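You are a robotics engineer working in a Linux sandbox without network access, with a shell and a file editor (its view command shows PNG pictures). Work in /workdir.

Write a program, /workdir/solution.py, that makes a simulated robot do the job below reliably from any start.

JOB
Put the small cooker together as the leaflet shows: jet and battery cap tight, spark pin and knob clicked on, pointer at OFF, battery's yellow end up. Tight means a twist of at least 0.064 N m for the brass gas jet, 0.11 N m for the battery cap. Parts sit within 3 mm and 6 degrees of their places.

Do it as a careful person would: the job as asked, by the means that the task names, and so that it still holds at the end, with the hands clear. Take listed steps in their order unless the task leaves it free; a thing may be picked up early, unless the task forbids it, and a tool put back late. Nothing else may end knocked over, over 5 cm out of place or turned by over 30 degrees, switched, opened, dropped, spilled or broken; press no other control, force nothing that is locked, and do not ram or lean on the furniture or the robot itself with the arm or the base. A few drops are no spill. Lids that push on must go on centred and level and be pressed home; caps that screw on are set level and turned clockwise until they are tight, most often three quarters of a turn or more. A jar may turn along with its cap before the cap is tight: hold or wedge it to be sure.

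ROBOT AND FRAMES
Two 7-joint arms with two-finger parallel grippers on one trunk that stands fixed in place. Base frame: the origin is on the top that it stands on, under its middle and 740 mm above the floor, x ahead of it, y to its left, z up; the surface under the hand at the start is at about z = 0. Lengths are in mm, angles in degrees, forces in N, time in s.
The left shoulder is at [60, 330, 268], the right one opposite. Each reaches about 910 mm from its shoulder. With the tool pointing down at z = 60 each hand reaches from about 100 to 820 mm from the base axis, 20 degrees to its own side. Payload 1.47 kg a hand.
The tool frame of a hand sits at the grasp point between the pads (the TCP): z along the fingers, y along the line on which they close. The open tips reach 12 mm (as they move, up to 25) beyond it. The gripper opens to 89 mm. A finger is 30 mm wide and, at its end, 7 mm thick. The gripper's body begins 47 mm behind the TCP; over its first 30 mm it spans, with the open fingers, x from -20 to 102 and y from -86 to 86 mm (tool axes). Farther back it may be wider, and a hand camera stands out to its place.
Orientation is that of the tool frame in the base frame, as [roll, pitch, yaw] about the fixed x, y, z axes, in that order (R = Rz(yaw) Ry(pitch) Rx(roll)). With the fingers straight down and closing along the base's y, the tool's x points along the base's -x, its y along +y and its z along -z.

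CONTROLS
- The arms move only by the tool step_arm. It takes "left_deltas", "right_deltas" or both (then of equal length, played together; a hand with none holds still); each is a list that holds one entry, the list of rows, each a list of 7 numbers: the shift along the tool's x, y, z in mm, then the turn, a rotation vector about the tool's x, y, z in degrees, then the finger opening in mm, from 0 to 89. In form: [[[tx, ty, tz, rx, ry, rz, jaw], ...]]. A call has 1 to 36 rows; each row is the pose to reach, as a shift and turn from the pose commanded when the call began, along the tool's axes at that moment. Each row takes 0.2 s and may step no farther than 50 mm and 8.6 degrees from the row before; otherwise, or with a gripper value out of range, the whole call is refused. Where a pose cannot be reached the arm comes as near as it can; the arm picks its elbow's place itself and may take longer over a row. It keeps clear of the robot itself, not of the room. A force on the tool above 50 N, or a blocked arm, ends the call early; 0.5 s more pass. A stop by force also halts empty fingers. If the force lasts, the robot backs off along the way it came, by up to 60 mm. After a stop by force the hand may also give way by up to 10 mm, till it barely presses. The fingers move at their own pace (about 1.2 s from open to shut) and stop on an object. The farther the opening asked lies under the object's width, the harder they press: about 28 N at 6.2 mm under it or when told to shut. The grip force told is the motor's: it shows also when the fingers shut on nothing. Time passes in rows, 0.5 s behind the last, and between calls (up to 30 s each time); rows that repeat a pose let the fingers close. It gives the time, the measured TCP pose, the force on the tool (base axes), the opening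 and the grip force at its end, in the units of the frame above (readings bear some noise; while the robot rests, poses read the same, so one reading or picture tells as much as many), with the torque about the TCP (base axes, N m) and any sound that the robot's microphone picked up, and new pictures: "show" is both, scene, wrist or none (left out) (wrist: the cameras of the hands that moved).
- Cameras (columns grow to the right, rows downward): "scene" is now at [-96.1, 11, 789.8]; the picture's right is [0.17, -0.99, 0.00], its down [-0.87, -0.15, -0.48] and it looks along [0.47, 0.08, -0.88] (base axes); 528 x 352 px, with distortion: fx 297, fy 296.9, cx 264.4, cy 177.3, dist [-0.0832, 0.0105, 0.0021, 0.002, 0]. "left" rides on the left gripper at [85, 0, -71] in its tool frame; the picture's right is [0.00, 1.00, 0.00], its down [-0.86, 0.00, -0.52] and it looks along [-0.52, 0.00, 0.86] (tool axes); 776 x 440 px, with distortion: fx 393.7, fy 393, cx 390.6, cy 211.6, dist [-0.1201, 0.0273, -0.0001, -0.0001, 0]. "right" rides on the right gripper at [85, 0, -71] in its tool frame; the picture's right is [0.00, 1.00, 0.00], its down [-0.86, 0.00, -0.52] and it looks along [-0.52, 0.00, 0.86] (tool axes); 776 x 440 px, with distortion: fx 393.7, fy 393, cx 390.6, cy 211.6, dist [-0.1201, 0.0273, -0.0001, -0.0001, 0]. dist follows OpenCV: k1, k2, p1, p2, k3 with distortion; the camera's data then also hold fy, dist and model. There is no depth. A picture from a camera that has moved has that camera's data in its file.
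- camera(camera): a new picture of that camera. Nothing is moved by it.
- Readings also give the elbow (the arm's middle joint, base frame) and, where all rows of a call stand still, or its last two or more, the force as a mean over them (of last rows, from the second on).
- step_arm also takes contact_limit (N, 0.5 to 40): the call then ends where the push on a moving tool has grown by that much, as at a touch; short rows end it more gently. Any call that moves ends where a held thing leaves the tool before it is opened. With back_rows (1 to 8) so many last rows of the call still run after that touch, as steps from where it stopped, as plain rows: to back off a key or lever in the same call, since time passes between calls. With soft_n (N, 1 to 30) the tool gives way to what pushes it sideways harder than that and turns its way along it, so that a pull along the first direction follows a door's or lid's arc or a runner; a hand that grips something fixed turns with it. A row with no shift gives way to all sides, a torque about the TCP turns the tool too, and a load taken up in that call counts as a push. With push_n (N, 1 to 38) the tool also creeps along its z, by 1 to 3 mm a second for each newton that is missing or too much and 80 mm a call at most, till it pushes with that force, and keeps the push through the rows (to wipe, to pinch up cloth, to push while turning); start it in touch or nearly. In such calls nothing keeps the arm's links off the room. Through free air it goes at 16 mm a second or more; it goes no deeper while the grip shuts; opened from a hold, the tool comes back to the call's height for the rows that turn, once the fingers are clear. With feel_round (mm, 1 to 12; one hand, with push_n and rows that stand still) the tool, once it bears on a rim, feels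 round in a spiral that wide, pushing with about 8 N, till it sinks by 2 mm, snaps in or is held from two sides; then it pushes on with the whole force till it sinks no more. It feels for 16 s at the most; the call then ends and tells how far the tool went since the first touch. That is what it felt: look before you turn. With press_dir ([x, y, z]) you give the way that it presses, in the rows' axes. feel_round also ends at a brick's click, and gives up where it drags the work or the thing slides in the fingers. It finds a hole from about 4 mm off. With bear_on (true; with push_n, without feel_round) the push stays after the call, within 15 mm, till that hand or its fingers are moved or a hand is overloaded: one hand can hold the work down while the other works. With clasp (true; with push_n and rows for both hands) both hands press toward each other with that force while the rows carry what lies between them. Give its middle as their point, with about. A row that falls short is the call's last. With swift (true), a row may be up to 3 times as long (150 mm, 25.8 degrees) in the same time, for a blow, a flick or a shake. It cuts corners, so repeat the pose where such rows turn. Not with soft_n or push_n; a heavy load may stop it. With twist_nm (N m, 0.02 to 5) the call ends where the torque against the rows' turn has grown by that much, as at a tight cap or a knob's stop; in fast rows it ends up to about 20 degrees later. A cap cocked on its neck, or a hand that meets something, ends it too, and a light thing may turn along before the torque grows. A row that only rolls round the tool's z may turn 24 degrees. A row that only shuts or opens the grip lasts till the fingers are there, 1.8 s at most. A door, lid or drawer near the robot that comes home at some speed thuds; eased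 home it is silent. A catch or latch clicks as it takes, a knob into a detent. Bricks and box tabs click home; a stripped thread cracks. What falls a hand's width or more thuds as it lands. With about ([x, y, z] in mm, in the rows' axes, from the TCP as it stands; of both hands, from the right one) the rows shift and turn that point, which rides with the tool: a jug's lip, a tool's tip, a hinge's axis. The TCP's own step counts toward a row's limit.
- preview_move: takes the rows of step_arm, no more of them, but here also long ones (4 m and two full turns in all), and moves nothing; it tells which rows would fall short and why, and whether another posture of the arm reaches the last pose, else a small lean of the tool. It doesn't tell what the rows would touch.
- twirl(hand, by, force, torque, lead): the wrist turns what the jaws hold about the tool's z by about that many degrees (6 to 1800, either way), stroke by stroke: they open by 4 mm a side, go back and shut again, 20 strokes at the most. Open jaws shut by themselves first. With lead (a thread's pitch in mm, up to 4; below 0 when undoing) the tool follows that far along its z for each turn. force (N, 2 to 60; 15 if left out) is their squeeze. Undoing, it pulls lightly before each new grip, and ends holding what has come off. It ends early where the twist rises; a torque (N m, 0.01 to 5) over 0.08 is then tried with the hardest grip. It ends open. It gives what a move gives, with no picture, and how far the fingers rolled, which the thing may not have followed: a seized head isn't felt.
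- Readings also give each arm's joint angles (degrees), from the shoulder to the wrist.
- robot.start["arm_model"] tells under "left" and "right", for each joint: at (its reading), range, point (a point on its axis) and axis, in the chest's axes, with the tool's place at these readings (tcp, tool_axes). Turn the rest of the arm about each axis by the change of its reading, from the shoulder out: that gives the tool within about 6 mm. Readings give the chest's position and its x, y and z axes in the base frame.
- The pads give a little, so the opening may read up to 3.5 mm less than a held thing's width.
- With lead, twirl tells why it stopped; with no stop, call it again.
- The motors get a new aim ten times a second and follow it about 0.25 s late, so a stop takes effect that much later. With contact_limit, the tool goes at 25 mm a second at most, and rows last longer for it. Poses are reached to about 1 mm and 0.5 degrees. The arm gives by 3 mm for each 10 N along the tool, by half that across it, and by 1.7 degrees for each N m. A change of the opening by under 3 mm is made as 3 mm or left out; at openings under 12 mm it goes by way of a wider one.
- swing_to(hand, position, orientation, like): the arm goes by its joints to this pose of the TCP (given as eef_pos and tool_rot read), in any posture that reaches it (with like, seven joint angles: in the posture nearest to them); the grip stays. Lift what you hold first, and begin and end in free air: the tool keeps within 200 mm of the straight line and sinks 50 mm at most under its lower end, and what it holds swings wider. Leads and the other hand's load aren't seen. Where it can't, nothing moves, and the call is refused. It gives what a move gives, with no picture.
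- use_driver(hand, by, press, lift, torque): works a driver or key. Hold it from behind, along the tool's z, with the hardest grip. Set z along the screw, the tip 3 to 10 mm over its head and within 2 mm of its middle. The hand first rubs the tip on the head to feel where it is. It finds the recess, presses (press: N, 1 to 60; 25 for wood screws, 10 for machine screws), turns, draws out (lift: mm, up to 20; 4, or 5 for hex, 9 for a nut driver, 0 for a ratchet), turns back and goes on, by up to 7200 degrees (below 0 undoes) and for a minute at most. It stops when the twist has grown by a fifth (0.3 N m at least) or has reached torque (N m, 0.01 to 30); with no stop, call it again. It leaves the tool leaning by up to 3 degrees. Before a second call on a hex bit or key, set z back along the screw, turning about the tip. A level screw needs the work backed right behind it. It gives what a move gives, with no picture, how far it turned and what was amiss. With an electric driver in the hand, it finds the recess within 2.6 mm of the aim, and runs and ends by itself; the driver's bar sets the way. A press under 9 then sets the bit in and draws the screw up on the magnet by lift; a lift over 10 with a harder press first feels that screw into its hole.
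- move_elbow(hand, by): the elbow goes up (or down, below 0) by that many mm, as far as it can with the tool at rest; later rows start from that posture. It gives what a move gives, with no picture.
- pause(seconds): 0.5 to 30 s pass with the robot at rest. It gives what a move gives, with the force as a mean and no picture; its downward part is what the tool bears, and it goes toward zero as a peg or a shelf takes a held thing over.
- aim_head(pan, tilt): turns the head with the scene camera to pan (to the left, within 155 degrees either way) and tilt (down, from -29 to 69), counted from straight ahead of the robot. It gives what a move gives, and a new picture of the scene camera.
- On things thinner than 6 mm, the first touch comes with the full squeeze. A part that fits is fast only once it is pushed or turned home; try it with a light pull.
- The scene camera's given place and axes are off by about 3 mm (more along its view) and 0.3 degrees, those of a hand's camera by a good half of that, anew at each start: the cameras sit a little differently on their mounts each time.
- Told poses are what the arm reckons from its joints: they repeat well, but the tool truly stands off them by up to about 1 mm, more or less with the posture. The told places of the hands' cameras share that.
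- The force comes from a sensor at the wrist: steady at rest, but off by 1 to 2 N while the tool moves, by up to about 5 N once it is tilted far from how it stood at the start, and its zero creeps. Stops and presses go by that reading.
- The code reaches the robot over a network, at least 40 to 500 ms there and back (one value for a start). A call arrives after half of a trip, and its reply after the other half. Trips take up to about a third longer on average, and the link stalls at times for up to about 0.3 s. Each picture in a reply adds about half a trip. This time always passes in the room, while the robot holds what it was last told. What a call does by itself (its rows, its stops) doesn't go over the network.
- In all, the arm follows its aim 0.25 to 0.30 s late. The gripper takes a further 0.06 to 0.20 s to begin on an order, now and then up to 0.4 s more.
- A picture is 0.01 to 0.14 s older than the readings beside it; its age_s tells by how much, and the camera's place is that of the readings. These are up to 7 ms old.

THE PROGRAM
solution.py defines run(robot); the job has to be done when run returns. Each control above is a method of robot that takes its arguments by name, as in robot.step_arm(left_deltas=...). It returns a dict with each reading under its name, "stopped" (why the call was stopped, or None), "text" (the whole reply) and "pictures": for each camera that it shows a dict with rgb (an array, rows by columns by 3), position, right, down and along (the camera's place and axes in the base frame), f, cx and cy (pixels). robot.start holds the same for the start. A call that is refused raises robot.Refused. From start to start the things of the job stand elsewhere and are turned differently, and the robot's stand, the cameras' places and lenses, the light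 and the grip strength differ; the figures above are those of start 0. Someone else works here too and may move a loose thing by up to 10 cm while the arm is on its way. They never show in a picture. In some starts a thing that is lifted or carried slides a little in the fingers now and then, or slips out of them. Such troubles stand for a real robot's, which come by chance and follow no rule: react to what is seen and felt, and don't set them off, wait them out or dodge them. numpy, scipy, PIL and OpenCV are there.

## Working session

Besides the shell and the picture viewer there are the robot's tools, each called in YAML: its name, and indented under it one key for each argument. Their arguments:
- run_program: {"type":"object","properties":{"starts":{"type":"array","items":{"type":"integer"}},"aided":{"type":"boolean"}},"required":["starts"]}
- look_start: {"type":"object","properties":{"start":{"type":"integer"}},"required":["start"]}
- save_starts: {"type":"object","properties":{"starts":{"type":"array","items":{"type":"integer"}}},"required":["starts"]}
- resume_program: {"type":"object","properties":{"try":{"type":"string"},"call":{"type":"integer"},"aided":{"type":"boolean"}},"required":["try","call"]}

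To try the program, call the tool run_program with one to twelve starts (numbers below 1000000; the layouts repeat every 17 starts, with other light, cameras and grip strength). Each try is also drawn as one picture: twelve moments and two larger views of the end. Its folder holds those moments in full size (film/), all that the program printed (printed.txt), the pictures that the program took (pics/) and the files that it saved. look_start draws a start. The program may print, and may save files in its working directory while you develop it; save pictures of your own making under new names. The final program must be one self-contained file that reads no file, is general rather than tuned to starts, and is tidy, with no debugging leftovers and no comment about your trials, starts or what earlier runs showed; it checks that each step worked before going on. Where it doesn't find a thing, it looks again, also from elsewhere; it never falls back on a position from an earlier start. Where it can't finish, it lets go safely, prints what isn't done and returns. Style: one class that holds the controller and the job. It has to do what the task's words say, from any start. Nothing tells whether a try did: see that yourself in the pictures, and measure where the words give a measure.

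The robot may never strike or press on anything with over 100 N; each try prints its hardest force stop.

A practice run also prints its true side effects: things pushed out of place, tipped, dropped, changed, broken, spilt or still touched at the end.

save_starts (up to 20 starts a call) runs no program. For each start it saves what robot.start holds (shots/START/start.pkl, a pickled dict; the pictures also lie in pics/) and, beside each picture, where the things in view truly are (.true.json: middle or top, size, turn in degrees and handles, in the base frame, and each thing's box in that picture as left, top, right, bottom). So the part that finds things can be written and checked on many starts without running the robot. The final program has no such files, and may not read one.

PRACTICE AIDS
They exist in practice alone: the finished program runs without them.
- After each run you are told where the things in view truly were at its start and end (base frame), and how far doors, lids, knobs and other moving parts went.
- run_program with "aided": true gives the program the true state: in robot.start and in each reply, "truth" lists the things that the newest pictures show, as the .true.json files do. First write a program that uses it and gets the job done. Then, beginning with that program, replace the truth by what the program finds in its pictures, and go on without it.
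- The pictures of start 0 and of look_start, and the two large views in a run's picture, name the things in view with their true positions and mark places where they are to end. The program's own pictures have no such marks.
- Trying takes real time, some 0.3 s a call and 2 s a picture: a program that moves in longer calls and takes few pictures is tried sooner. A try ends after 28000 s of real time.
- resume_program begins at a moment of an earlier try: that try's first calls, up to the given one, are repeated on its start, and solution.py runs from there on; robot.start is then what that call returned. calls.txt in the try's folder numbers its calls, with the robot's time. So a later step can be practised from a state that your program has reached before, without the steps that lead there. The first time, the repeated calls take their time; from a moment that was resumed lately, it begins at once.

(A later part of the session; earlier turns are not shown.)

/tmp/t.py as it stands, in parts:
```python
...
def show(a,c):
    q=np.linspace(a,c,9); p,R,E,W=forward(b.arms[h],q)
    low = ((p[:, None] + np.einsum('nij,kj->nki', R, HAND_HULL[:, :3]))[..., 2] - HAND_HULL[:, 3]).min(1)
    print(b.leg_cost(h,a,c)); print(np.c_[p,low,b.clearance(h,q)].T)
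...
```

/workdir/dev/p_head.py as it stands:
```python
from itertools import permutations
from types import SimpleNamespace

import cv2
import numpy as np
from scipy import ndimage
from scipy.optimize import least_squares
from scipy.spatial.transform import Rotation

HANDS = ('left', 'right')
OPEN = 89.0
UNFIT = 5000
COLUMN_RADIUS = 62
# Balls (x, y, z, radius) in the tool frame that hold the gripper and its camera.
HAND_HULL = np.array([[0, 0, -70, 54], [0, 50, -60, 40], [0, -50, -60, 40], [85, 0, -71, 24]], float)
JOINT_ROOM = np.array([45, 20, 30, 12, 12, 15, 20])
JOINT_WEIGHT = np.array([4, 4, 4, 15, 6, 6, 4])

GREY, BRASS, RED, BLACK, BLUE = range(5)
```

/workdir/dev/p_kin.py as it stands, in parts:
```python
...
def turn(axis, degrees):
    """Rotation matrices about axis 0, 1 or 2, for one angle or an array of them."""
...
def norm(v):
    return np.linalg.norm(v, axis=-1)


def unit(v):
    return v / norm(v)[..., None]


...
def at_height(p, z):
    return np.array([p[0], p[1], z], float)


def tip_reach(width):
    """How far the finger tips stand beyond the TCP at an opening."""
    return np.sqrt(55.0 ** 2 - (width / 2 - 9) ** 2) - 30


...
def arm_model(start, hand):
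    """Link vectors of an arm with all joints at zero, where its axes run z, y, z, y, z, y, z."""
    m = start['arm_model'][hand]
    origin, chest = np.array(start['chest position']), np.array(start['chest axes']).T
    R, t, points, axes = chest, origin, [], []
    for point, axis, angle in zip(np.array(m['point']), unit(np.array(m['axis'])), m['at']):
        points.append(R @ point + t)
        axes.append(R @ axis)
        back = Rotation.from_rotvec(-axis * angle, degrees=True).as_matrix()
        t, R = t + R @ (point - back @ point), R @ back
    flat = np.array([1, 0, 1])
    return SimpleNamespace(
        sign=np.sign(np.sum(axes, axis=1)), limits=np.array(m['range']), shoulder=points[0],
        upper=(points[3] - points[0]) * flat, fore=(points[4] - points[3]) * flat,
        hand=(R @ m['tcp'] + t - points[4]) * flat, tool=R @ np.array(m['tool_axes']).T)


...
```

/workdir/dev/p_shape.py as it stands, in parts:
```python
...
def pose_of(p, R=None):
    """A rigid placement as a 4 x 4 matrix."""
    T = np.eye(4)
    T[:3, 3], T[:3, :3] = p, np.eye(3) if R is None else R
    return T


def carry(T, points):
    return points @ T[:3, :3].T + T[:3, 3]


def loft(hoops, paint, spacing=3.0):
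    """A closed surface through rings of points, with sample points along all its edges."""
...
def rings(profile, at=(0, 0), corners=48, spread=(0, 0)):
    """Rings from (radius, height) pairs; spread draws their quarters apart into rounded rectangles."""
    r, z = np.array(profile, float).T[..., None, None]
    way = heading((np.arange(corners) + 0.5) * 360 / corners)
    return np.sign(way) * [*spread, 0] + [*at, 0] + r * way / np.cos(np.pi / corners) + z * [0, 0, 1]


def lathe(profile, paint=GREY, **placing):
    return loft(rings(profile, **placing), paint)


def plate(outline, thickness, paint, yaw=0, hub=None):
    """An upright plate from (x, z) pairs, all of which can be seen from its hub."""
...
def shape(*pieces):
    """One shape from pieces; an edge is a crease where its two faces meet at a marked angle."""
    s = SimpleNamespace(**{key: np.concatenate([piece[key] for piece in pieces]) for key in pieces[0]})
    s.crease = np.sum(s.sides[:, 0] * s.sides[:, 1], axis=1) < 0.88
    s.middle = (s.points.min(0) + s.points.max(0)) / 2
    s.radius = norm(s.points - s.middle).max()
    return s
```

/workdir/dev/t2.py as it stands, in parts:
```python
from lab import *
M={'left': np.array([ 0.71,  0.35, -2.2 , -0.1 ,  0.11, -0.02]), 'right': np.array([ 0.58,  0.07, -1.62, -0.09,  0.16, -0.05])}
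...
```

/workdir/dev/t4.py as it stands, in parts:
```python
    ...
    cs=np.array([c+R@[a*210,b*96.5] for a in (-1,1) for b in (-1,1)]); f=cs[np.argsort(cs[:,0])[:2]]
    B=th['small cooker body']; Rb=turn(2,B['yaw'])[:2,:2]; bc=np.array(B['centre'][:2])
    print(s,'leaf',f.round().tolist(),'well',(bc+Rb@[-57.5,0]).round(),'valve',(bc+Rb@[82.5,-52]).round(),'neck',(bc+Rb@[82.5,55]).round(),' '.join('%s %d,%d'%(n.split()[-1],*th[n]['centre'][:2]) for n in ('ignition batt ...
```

View /tmp/a.png

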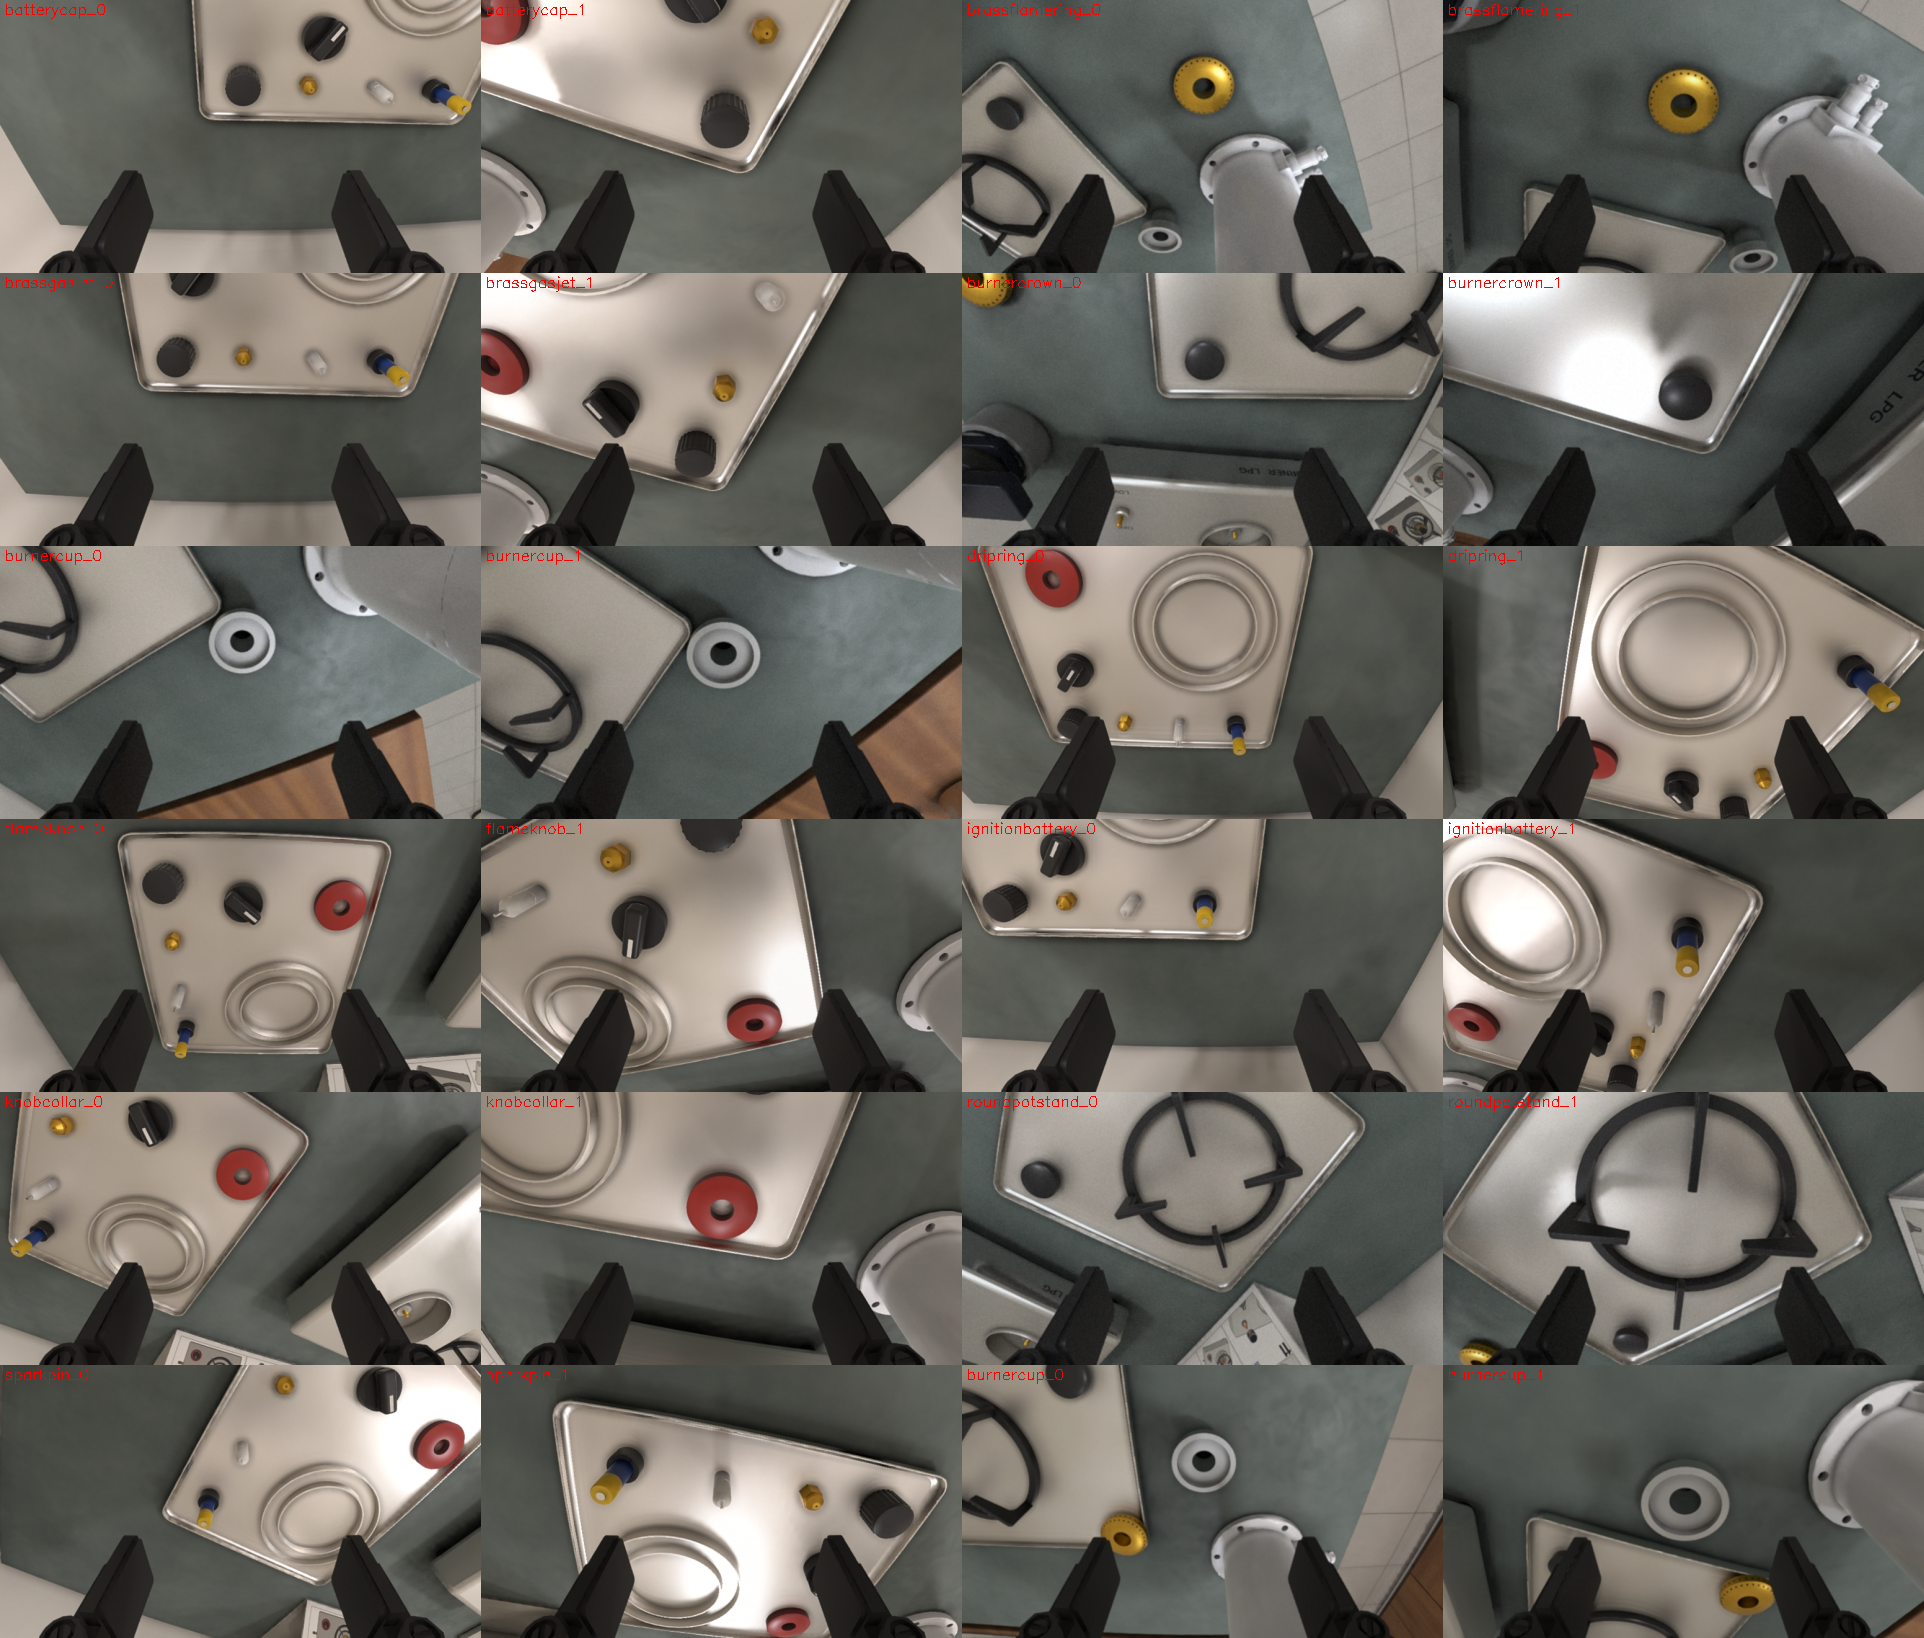

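```bash
cd /workdir/dev && cp p_see.py old_see.py && cp lab.py old_lab.py && sed -i "s/'p_parts.py','p_see.py'/'old_see.py'/" old_lab.py && sed -i 's/from lab import/from old_lab import/' t1.py t2.py && cat > p_parts.py <<'E'

def jaws(width):
    """Both fingers and their links at an opening, in the tool frame."""
    tip = tip_reach(width)
    cuts = ((0, 0, 0), (0, 15, 7.5), (17, 15, 8.5), (17.5, 15, 13), (38, 15, 17), (50, 17, 27), (66, 17, 42), (66, 0, 0))
    return shape(*(loft([[(x, side * (width / 2 + y), tip - back) for x, y in ((-a, 0), (a, 0), (a, b), (-a, b))]
                         for back, a, b in cuts], BLACK, 50) for side in (1, -1)))


def tray(rim):
    return shape(loft(rings([(0, 0), (12, 0), (14, rim), (11.5, rim), (10, 4), (0, 4)], corners=16, spread=(111, 136)), GREY, 5))


CASE = rings([(0, 8), (9, 8), (9, 66), (7, 70)], at=(45, 0), spread=(135.5, 95.5))
WELL = rings([(46.5, 70), (46.5, 76.6), (44.9, 76.6), (44.9, 50), (10, 50), (10, 56.3), (9, 57.3), (0, 57.3)])
POST, VALVE, NECK = (0, 37.1), (140, -52.4), (140, 55)
PRONG = [(72.2, 10), (82.5, 10), (82.5, 50), (34.4, 50), (34.4, 42), (72.2, 34)]

SHAPES = {
    'body': shape(
        loft(np.concatenate([CASE, WELL]), GREY, 4),
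        lathe([(0, 57.3), (2.8, 57.3), (2.8, 65.2), (0, 65.2)], BRASS, corners=16),
        lathe([(0, 50), (1.8, 50), (1.8, 62), (0, 62)], at=POST, corners=16),
        lathe([(0, 70), (7.6, 70), (7.6, 77.6), (6.6, 78.6), (0, 78.6)], at=VALVE, corners=24),
        lathe([(0, 78.6), (2.8, 78.6), (2.8, 90), (0, 90)], BRASS, at=VALVE, corners=16),
        lathe([(7.7, 70), (11.1, 70), (11.1, 76.4), (7.7, 76.4)], BLACK, at=NECK, corners=32)),
    'fittings tray': tray(18),
    'burner tray': tray(13),
    'jet': shape(
        lathe([(0, 0), (7.4, 0), (7.4, 12), (0, 12)], BRASS, corners=6),
        lathe([(0, 12), (6.75, 12), (6.75, 15), (3, 19), (0, 19)], BRASS, corners=24)),
    'spark pin': shape(
        lathe([(0, 0), (6, 0), (6, 31.5), (3, 36), (0, 36)], corners=24),
        lathe([(0, 36), (0.7, 36), (0.7, 43), (0, 43)], corners=16)),
    'burner cup': shape(
        lathe([(10.9, 0), (17, 0), (17, 28), (29.1, 29), (29.1, 41), (24.2, 41), (24.2, 34), (10.9, 34)])),
    'drip ring': shape(
        lathe([(48.8, 0), (70, 0), (70, 12), (68.5, 12), (68.5, 3.5), (50.6, 3.5), (50.6, 12), (48.8, 12)], corners=72)),
    'flame ring': shape(
        lathe([(10.8, 0), (23, 0), (23, 7), (28.8, 7), (28.8, 14), (24, 17), (10.8, 19)], BRASS)),
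    'crown': shape(
        lathe([(0, 0), (10, 0), (10, 7.5), (18.9, 7.5), (18.9, 15), (12, 16.5), (0, 17)], BLACK)),
    'collar': shape(lathe([(8.7, 0), (26, 0), (26, 7), (24.5, 8.6), (8.7, 8.6)], RED)),
    'knob': shape(
        lathe([(0, 0), (19, 0), (19, 11.5), (0, 11.5)], BLACK),
        plate([(-18.2, 11.5), (18.2, 11.5), (18.2, 25.5), (-18.2, 25.5)], 12.2, BLACK),
        plate([(2, 25.5), (16, 25.5), (16, 26.5), (2, 26.5)], 3, GREY)),
    'battery': shape(
        lathe([(0, 0), (7, 0), (7, 34), (0, 34)], BLUE, corners=24),
        lathe([(0, 34), (7, 34), (7, 49), (0, 49)], BRASS, corners=24),
        lathe([(0, 49), (2.65, 49), (2.65, 50), (0, 50)], corners=16)),
    'battery cap': shape(lathe([(0, 0), (16.5, 0), (16.5, 21), (16, 24), (0, 25)], BLACK)),
    'pot stand': shape(
        lathe([(71.8, 0), (79.6, 0), (79.6, 10), (71.8, 10)], BLACK, corners=72),
        *(plate(PRONG, 4.6, BLACK, yaw, (76, 45)) for yaw in (45, 135, 225, 315))),
}
E
cat > p_see.py <<'E'

# ---------------------------------------------------------------- pictures

def make_view(picture, hand, tool, width):
    """A hand camera's picture without lens distortion, with its edge directions and kinds of paint."""
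    f = picture['f']
    lens = np.array([[f, 0, picture['cx']], [0, picture.get('fy', f), picture['cy']], [0, 0, 1]])
    ideal = np.array([[f, 0, CANVAS[0] / 2], [0, f, CANVAS[1] / 2], [0, 0, 1]])
    source = cv2.initUndistortRectifyMap(lens, np.array(picture.get('dist', np.zeros(5))), None, ideal, CANVAS, cv2.CV_32FC2)[0]
    rgb = np.maximum(0, cv2.remap(picture['rgb'].astype(np.float32), source, None, cv2.INTER_CUBIC, borderMode=cv2.BORDER_REPLICATE))
    inside = np.all((source > 3) & (source < np.array(picture['rgb'].shape[1::-1]) - 4), axis=-1)
    tone = cv2.GaussianBlur(np.sqrt(rgb + 25) * 16, (0, 0), 0.8)
    gx, gy = (cv2.Sobel(tone, cv2.CV_32F, *order, scale=0.125) for order in ((1, 0), (0, 1)))
    xx, xy, yy = ((a * b).sum(-1) for a, b in ((gx, gx), (gx, gy), (gy, gy)))
    faint = max(9.0, 6 * np.median((xx + yy)[inside]))
    edges = np.stack([xx - yy, 2 * xy], -1) * (inside / (xx + yy + faint))[..., None]
    return SimpleNamespace(hand=hand, tool=tool, fingers=(jaws(width), tool), focal=f, rgb=rgb, tone=tone, edges=edges, inside=inside)


def project(view, points):
    """Pixels of points, and the points in the camera's frame."""
    c = (points - view.camera[:3, 3]) @ view.camera[:3, :3]
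    return c[..., :2] * (view.focal / np.maximum(c[..., 2:], 1)) + np.array(CANVAS) / 2, c


def sample(image, pixels):
    """Picture values at a table of pixels."""
    return cv2.remap(image, pixels.astype(np.float32), None, cv2.INTER_LINEAR)


def lookup(image, pixels):
    """Picture values at the nearest pixels."""
    x, y = np.moveaxis(np.clip(pixels + 0.5, 0, np.array(CANVAS) - 1).astype(int), -1, 0)
    return image[y, x]


def hidden(eye, points, things):
    """Which points the placed shapes hide from an eye."""
    covered = np.zeros(len(points), bool)
    for s, T in things:
        rays, middle = (points - eye) @ T[:3, :3], (carry(T, s.middle) - eye) @ T[:3, :3]
        near = np.flatnonzero(~covered & (norm(np.cross(unit(rays), middle)) < s.radius))
        if len(near):
            corners = s.quads - s.middle + middle
            depth = np.sum(corners[:, 0] * s.normals, axis=1)
            corners, rays = corners[depth < 0], rays[near].astype(np.float32)
            fence = np.cross(corners, np.roll(corners, -1, 1))
            fence *= np.sign(np.sum(fence.sum(1) * corners[:, 0], axis=1))[:, None, None]
            behind = rays @ s.normals[depth < 0].T.astype(np.float32) < depth[depth < 0] - 0.35
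            for k in range(4):
                behind &= rays @ fence[:, k].T.astype(np.float32) >= 0
            covered[near] = behind.any(axis=1)
    return covered


def outline(view, s, T, others=(), most=500):
    """The edges of a placed shape that show in a view: points, the picture's directions across them, pixel lengths."""
    eye = view.camera[:3, 3]
    facing = np.einsum('nkj,nj->nk', s.sides, (eye - T[:3, 3]) @ T[:3, :3] - s.points) > 0
    index = np.flatnonzero((facing[:, 0] != facing[:, 1]) | s.crease & facing[:, 0])
    stride = max(1, len(index) / most)
    index = index[np.arange(0, len(index) - 0.5, stride).astype(int)]
    index = index[~hidden(eye, carry(T, s.points[index]), [(s, T), *others])]
    points = carry(T, s.points[index])
    along = project(view, points + 0.1 * s.tangents[index] @ T[:3, :3].T)[0] - project(view, points)[0]
    return points, along[:, ::-1] * [1, -1] / (norm(along)[:, None] + 1e-9), norm(along) * 10 * s.lengths[index] * stride


def doubled(across):
    """Directions as vectors of twice their angle, so that opposite ones agree."""
    return np.stack([across[:, 0] ** 2 - across[:, 1] ** 2, 2 * across[:, 0] * across[:, 1]], -1)


def nearest_edges(view, pixels, across, reach):
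    """Offsets from pixels to the edges that the picture shows beside them, and how sure each is."""
    steps = np.arange(-reach - 1, reach + 1.1, 0.5)
    line = pixels[:, None] + steps[:, None] * across[:, None]
    slope = norm(sample(view.tone, line + 0.5 * across[:, None]) - sample(view.tone, line - 0.5 * across[:, None]))
    clear = np.maximum(0, np.sum(sample(view.edges, line) * doubled(across)[:, None], axis=-1))[:, 1:-1]
    before, here, after = slope[:, :-2], slope[:, 1:-1], slope[:, 2:]
    worth = ((here >= before) & (here > after)) * clear * np.sqrt(here) * np.exp(-(steps[1:-1] / reach) ** 2 * 1.5)
    best = np.arange(len(pixels)), worth.argmax(axis=1)
    shift = 0.25 * (after - before)[best] / np.maximum((2 * here - before - after)[best], 1e-6)
    return steps[1:-1][best[1]] + np.clip(shift, -0.25, 0.25), clear[best] * (worth[best] > 0)


def matches(view, s, T, others, reach):
    """The outline's points in a view, each with its direction, length, offset to an edge and sureness."""
    points, across, length = outline(view, s, T, [view.fingers, *others])
    pixels = project(view, points)[0]
    keep = lookup(view.inside, pixels)
    found = nearest_edges(view, pixels[keep], across[keep], reach) if keep.any() else (length[keep], length[keep])
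    return points[keep], across[keep], length[keep], *found


def nudge(shift):
    """The placement for a small shift and rotation vector."""
    return pose_of(shift[:3], Rotation.from_rotvec(shift[3:]).as_matrix())


def fit(s, T, views, loose, others=(), reaches=(6, 4, 2.5, 1.5, 1.5), frame=np.eye(3), mount=(1e-3, 1e-3)):
    """Draws a placed shape onto the edges of views; loose and mount are the expected errors in mm and degrees.

    Gives the placement and the correction of the cameras' mount that goes with it."""
    spread = np.r_[loose[:3], np.radians(loose[3:]), [mount[0]] * 3, [np.radians(mount[1])] * 3, [0.25] * 3 * len(views)]
    x = np.zeros(len(spread))

    def placed():
        return pose_of(T[:3, 3], frame) @ nudge(x[:6]) @ pose_of(np.zeros(3), frame.T @ T[:3, :3])

    for reach in reaches:
        rows, offsets, weights, P = [], [], [], placed()
        for k, view in enumerate(views):
            view = SimpleNamespace(**vars(view))
            view.camera = pose_of(-x[12 + 3 * k:15 + 3 * k]) @ view.camera @ nudge(x[6:12])
            points, across, length, offset, sure = matches(view, s, P, others, reach)
            c = project(view, points)[1]
            near = np.c_[across, -np.sum(across * c[:, :2], axis=1) / c[:, 2]] * view.focal / c[:, 2:]
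            far = near @ view.camera[:3, :3].T
            row = np.zeros((len(c), len(x)))
            row[:, :12] = np.c_[far @ frame, np.cross(points - P[:3, 3], far) @ frame, -near, np.cross(near, c)]
            row[:, 12 + 3 * k:15 + 3 * k] = far
            rows.append(row)
            offsets.append(offset)
            weights.append(sure ** 2 * np.minimum(length, 8) / 12)
        rows, offsets, weights, step = np.vstack(rows), np.concatenate(offsets), np.concatenate(weights), 0 * x
        for scale in np.array([1.0, 0.6, 0.4, 0.3, 0.3]) * reach:
            w = weights / (scale ** 2 + (offsets - rows @ step) ** 2)
            step = np.linalg.solve(rows.T * w @ rows + np.diag(spread ** -2), rows.T @ (w * offsets) - x / spread ** 2)
        x += step
    return placed(), nudge(x[6:12])


def agreement(s, T, views, others=()):
    """The share of a placed shape's outline that lies on edges, and how many pixels of it show."""
    good = shown = 0
    for view in views:
        _, _, length, offset, sure = matches(view, s, T, others, 2)
        good, shown = good + length @ (sure * (np.abs(offset) < 1.5)), shown + length.sum()
    return good / (shown + 10), shown
E
cat >> p_head.py <<'E'
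CANVAS = (900, 510)
E
cat > lab.py <<'E'
import pickle, glob, sys, os, time
D='/workdir/dev/'
for f in ('p_head.py','p_kin.py','p_shape.py','p_parts.py','p_see.py'): exec(open(D+f).read())
np.set_printoptions(precision=2, suppress=True, linewidth=170)
R0='/workdir/runs/'
NOM=pose_of([85,0,-71],np.array([[0,1,0],[-0.856,0,-0.517],[-0.517,0,0.856]]).T); NOM[:3,:3]=Rotation.from_matrix(NOM[:3,:3]).as_matrix()
MOUNTS=pickle.load(open(D+'mounts.pkl','rb')) if os.path.exists(D+'mounts.pkl') else {}
NAMES={'body':'small cooker body','jet':'brass gas jet','flame ring':'brass flame ring','crown':'burner crown','collar':'knob collar','knob':'flame knob','battery':'ignition battery','pot stand':'round pot stand'}
def load(n, hand=None, cal=True):
    n=n if n.startswith('/') else R0+n
    d=pickle.load(open(n+'.pkl','rb')); p,R=d['pose']; start=int(n.split('_start')[1].split('/')[0])
    if hand is None:
        b=os.path.basename(n)
        if start==0: hand='right' if (np.array(d['pic']['position'])-p-R@[85,0,-71])[2]<0 else 'left'
        else: hand='left' if any(k in b for k in ('left','sv_0','sv_3','burner','flamering','stand')) else 'right'
    v=make_view(d['pic'],hand,pose_of(p,R),d.get('width') or 89); v.camera=v.tool@(MOUNTS.get((start,hand),NOM) if cal else NOM)
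    v.name=os.path.basename(n); v.truth={t['name']:t for t in d.get('truth') or []}; v.pic=d['pic']
    return v
def truth(views,name):
    for v in views[::-1]:
        t=v.truth.get(NAMES.get(name,name))
        if t:
            R=turn(2,t['yaw']+90*(name=='knob')); p=at_height(t['centre'],t['foot_top_z'][0])
            return pose_of(p+(R@[-57.5,0,0] if name=='body' else 0),R)
def crop(v, things, size=420, pad=12, draw=True, others=None, whole=False):
    s,T=things[0]; px=project(v,carry(T,s.points))[0]; px=np.clip(px,0,CANVAS)
    c=(px.min(0)+px.max(0))/2; half=(px.max(0)-px.min(0)).max()/2+pad; k=size/(2*half)
    M=np.array([[k,0,size/2-k*c[0]],[0,k,size/2-k*c[1]]]); sz=(size,size)
    if whole: M=np.eye(3)[:2]*size/900; sz=(size,size*510//900)
    im=cv2.warpAffine(v.rgb[:,:,::-1],M,sz,flags=cv2.INTER_CUBIC); im=(np.clip(im/255,0,1)**0.75*255).astype(np.uint8).copy()
    if draw:
        for s,T in things:
            px=project(v,outline(v,s,T,[t for t in things if t[0] is not s]+([v.fingers] if others is None else others),2000)[0])[0]
            for q in px@M[:,:2].T+M[:,2]:
                if np.abs(q).max()<5000: cv2.circle(im,tuple(int(x) for x in np.round(q*8)),7,(255,0,255),-1,cv2.LINE_AA,3)
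    cv2.putText(im,v.name,(4,14),0,0.5,(0,0,255),1)
    return im
def sheet(ims,cols,out='/tmp/a.png'):
    ims=list(ims)
    while len(ims)%cols: ims.append(ims[0]*0)
    cv2.imwrite(out,np.vstack([np.hstack(ims[i:i+cols]) for i in range(0,len(ims),cols)]))
def six(T): return np.r_[T[:3,3],Rotation.from_matrix(T[:3,:3]).as_rotvec(degrees=True)]
inv=np.linalg.inv
E
cat > t6.py <<'E'
from lab import *
B=SHAPES['body']
for run in ['023_start0']+['024_start%d'%s for s in (5,6,7,8,11,13)]:
    st=int(run.split('start')[1])
    for h in HANDS:
        vs=[load(run+'/cal_%s_%d'%(h,k),h,False) for k in range(7)]; T0=truth(vs,'body'); t=time.time()
        T,M=fit(B,T0,vs,[5,5,.5,.2,.2,2],mount=(2.5,0.3),reaches=(12,8,6,4,2.5,1.5,1.5))
        for v in vs: v.camera=v.camera@M
        MOUNTS[st,h]=NOM@M
        per=np.array([six(fit(B,T,[v],[1,1,1,.01,.01,.5],reaches=(2,1.5,1.5))[0])[:3]-T[:3,3] for v in vs])
        print(st,h,'mount',six(M),'body',T[:3,3]-T0[:3,3],six(inv(T0)@T)[3:],'agree %.2f'%agreement(B,T,vs)[0],'rms',per.std(0),'%.1fs'%(time.time()-t))
pickle.dump(MOUNTS,open('mounts.pkl','wb'))
E
python t6.py
```

```text
0 left mount [ 0.76  0.26 -2.89 -0.17  0.09  0.04] body [ 0.8   1.16 -0.1 ] [ 0.09  0.07 -0.23] agree 0.71 rms [0.21 0.16 0.3 ] 0.3s
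0 right mount [ 0.36 -0.5  -2.26 -0.29  0.19  0.1 ] body [ 1.33  0.61 -0.07] [ 0.23 -0.03 -0.29] agree 0.71 rms [0.24 0.18 0.21] 0.2s
5 left mount [-0.77  0.39 -0.17 -0.34  0.12  0.07] body [ 0.1   1.6  -0.01] [ 0.22 -0.12 -0.49] agree 0.70 rms [0.27 0.16 0.35] 0.3s
5 right mount [ 0.87 -3.11 -0.63 -0.18 -0.01 -0.03] body [0.8  0.41 0.04] [ 0.14 -0.18 -0.64] agree 0.67 rms [0.21 0.21 0.16] 0.2s
6 left mount [-1.66  1.99  2.01 -0.4  -0.18 -0.06] body [-0.44  0.36  0.03] [ 0.07 -0.06  0.52] agree 0.68 rms [0.11 0.11 0.18] 0.3s
6 right mount [ 2.45  0.09 -1.65 -0.36  0.26  0.11] body [-0.51 -0.98 -0.06] [ 0.26 -0.17  0.6 ] agree 0.69 rms [0.1  0.22 0.32] 0.3s
7 left mount [ 3.06 -1.93  1.69 -0.47  0.   -0.06] body [ 0.29 -0.32  0.09] [ 0.06 -0.11  0.3 ] agree 0.65 rms [0.22 0.22 0.21] 0.3s
7 right mount [ 0.28 -3.67 -5.35 -0.14 -0.03  0.02] body [ 0.11 -0.01 -0.11] [ 0.03 -0.07  0.57] agree 0.68 rms [0.08 0.24 0.29] 0.3s
8 left mount [ 3.9  -0.84 -2.08 -0.28 -0.01 -0.1 ] body [ 0.68  0.85 -0.05] [ 0.11  0.03 -0.36] agree 0.71 rms [0.2  0.28 0.41] 0.2s
8 right mount [-0.21 -0.73  1.25 -0.37  0.09  0.06] body [0.66 0.81 0.07] [ 0.11  0.01 -0.53] agree 0.70 rms [0.17 0.22 0.31] 0.2s
11 left mount [ 0.22 -1.53 -6.92 -0.25  0.07  0.03] body [ 0.52 -0.57 -0.21] [ 0.11 -0.    0.26] agree 0.63 rms [0.18 0.19 0.47] 0.2s
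11 right mount [ 1.16 -0.18 -5.33 -0.38  0.08  0.01] body [ 0.54 -0.76 -0.18] [ 0.1  -0.11  0.2 ] agree 0.68 rms [0.23 0.15 0.4 ] 0.2s
13 left mount [ 0.61 -1.22  0.86 -0.09 -0.1  -0.1 ] body [-0.05 -0.1   0.06] [-0.02 -0.12  0.01] agree 0.64 rms [0.22 0.26 0.29] 0.3s
13 right mount [ 0.72 -0.86  1.08 -0.66 -0.21 -0.08] body [ 0.48 -0.07  0.05] [ 0.07 -0.03  0.23] agree 0.68 rms [0.18 0.21 0.33] 0.3s
```

```bash
cd /workdir/dev && cat > t7.py <<'E'
from lab import *
ims=[]
for n,w in (('023_start0/cal_right_1',None),('016_start0/cr_held',37.6),('016_start0/drip_held',4.6),('024_start11/cal_left_1',None)):
    v=load(n)
    if w: v.fingers=(jaws(w),v.tool)
    s=jaws(w or 89); 
    import types
    s=shape(*(loft(np.array(h),BLACK,2) for h in []) ) if 0 else s
    im=(np.clip(v.rgb[:,:,::-1]/255,0,1)**0.5*255).astype(np.uint8).copy(); im=cv2.resize(im[230:510,100:800],None,fx=1.4,fy=1.4,interpolation=cv2.INTER_CUBIC)
    for q,nn in zip(s.quads,s.normals):
        if (v.tool[:3,:3]@nn)@(v.camera[:3,3]-carry(v.tool,q[0]))>0:
            px=(project(v,carry(v.tool,q))[0]-[100,230]+.5)*1.4-.5; cv2.polylines(im,[np.round(px*8).astype(np.int32)],True,(255,0,255),1,cv2.LINE_AA,3)
    ims.append(im)
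sheet(ims,2)
ims=[]
for n,nm in (('025_start13/dripring_1','fittings tray'),('025_start13/roundpotstand_1','burner tray'),('024_start13/sv_2','fittings tray'),('024_start13/sv_3','burner tray')):
    v=load(n); T=truth([v],nm); T,_=fit(SHAPES[nm],T,[v],[2,2,.1,.1,.1,1]); print(T[:3,3]-truth([v],nm)[:3,3],agreement(SHAPES[nm],T,[v]))
    ims.append(crop(v,[(SHAPES[nm],T)],980,whole=True))
sheet(ims,2,'/tmp/b.png')
E
python t7.py
```

```text
[ 0.56 -0.57 -0.1 ] (np.float64(0.29114321565667284), np.float64(5273.178665634091))
[-0.05 -0.46  0.07] (np.float64(0.3283068257251029), np.float64(6066.700072735677))
[ 1.74 -0.01 -0.04] (np.float64(0.5371913049996747), np.float64(3883.8581639100166))
[-1.82  0.13 -0.  ] (np.float64(0.3720734245644566), np.float64(4898.91083625423))
```

View /tmp/a.png

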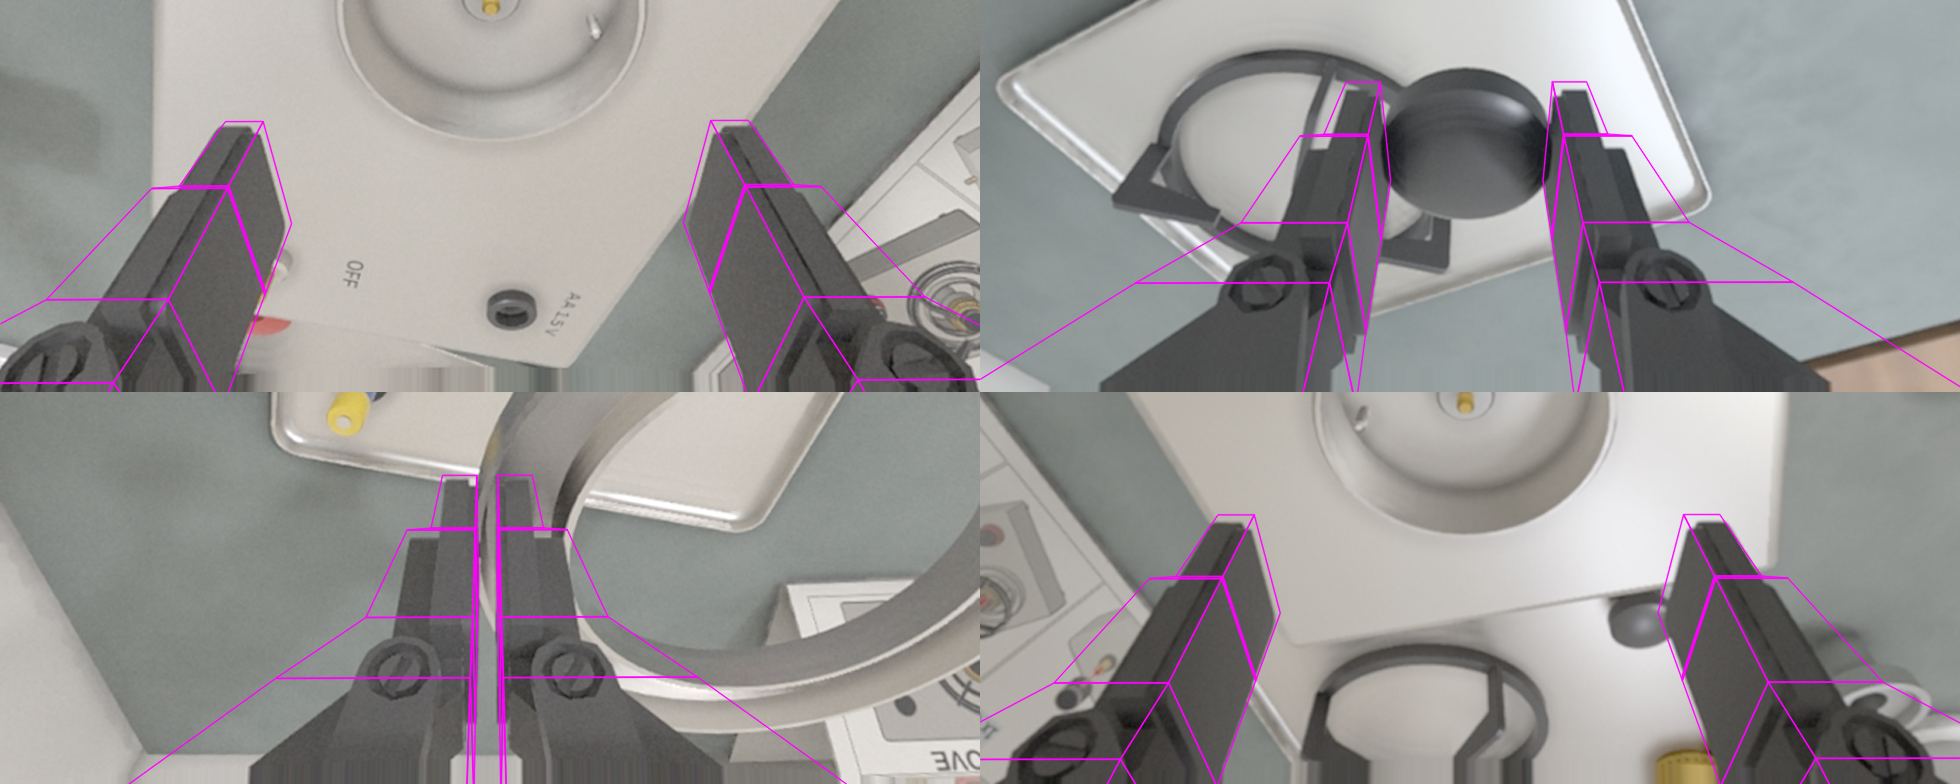

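View /tmp/b.png

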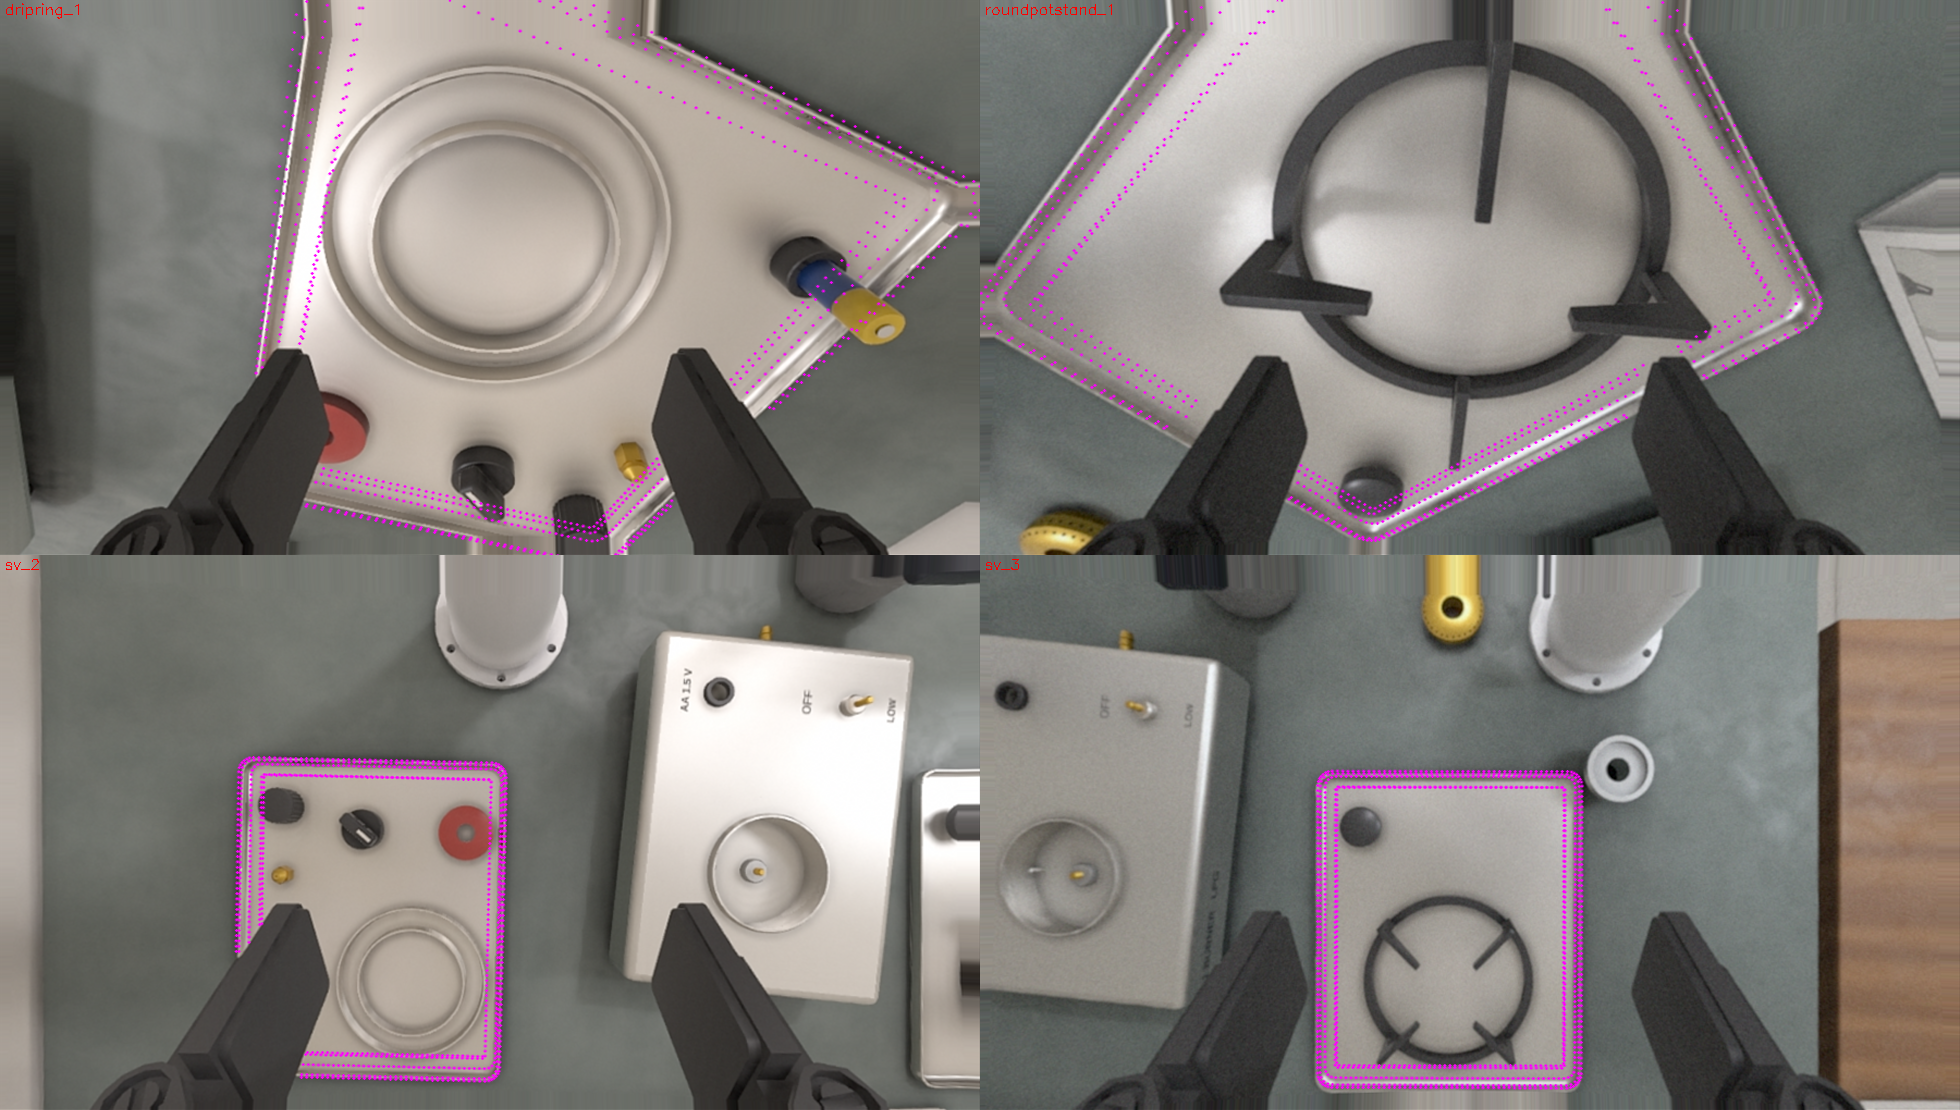

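```bash
cd /workdir/dev && cat > t8.py <<'E'
from lab import *
def tr(p,rim): return shape(loft(rings([(p[0],0),(p[1],rim),(p[2],rim),(p[3],4)],corners=16,spread=(p[4],p[4]+25)),GREY,5))
ims=[]
for n,nm,c in (('025_start13/knobcollar_1','fittings tray',0),('025_start13/batterycap_1','fittings tray',0),('025_start13/ignitionbattery_1','fittings tray',0),('025_start13/burnercrown_1','burner tray',0),('025_start13/burnercup_1','burner tray',0),('025_start11/burnercup_1','burner tray',0)):
    v=load(n); T=truth([v],nm); s=tr([13,14,12,11,111],18 if nm[0]=='f' else 13)
    cs=[carry(T,np.array([a*119,b*144,8.])) for a in (-1,1) for b in (-1,1)]; c=min(cs,key=lambda c:norm(project(v,c)[0]-[450,200]))
    sub=shape(lathe([(0,-5),(25,-5),(25,5),(0,5)])); sub.crease[:]=False; sub.sides[:]=0
    ims.append(crop(v,[(sub,pose_of(c)),(s,T)],640))
sheet(ims,3)
E
python t8.py
```

```text
(no output)
```

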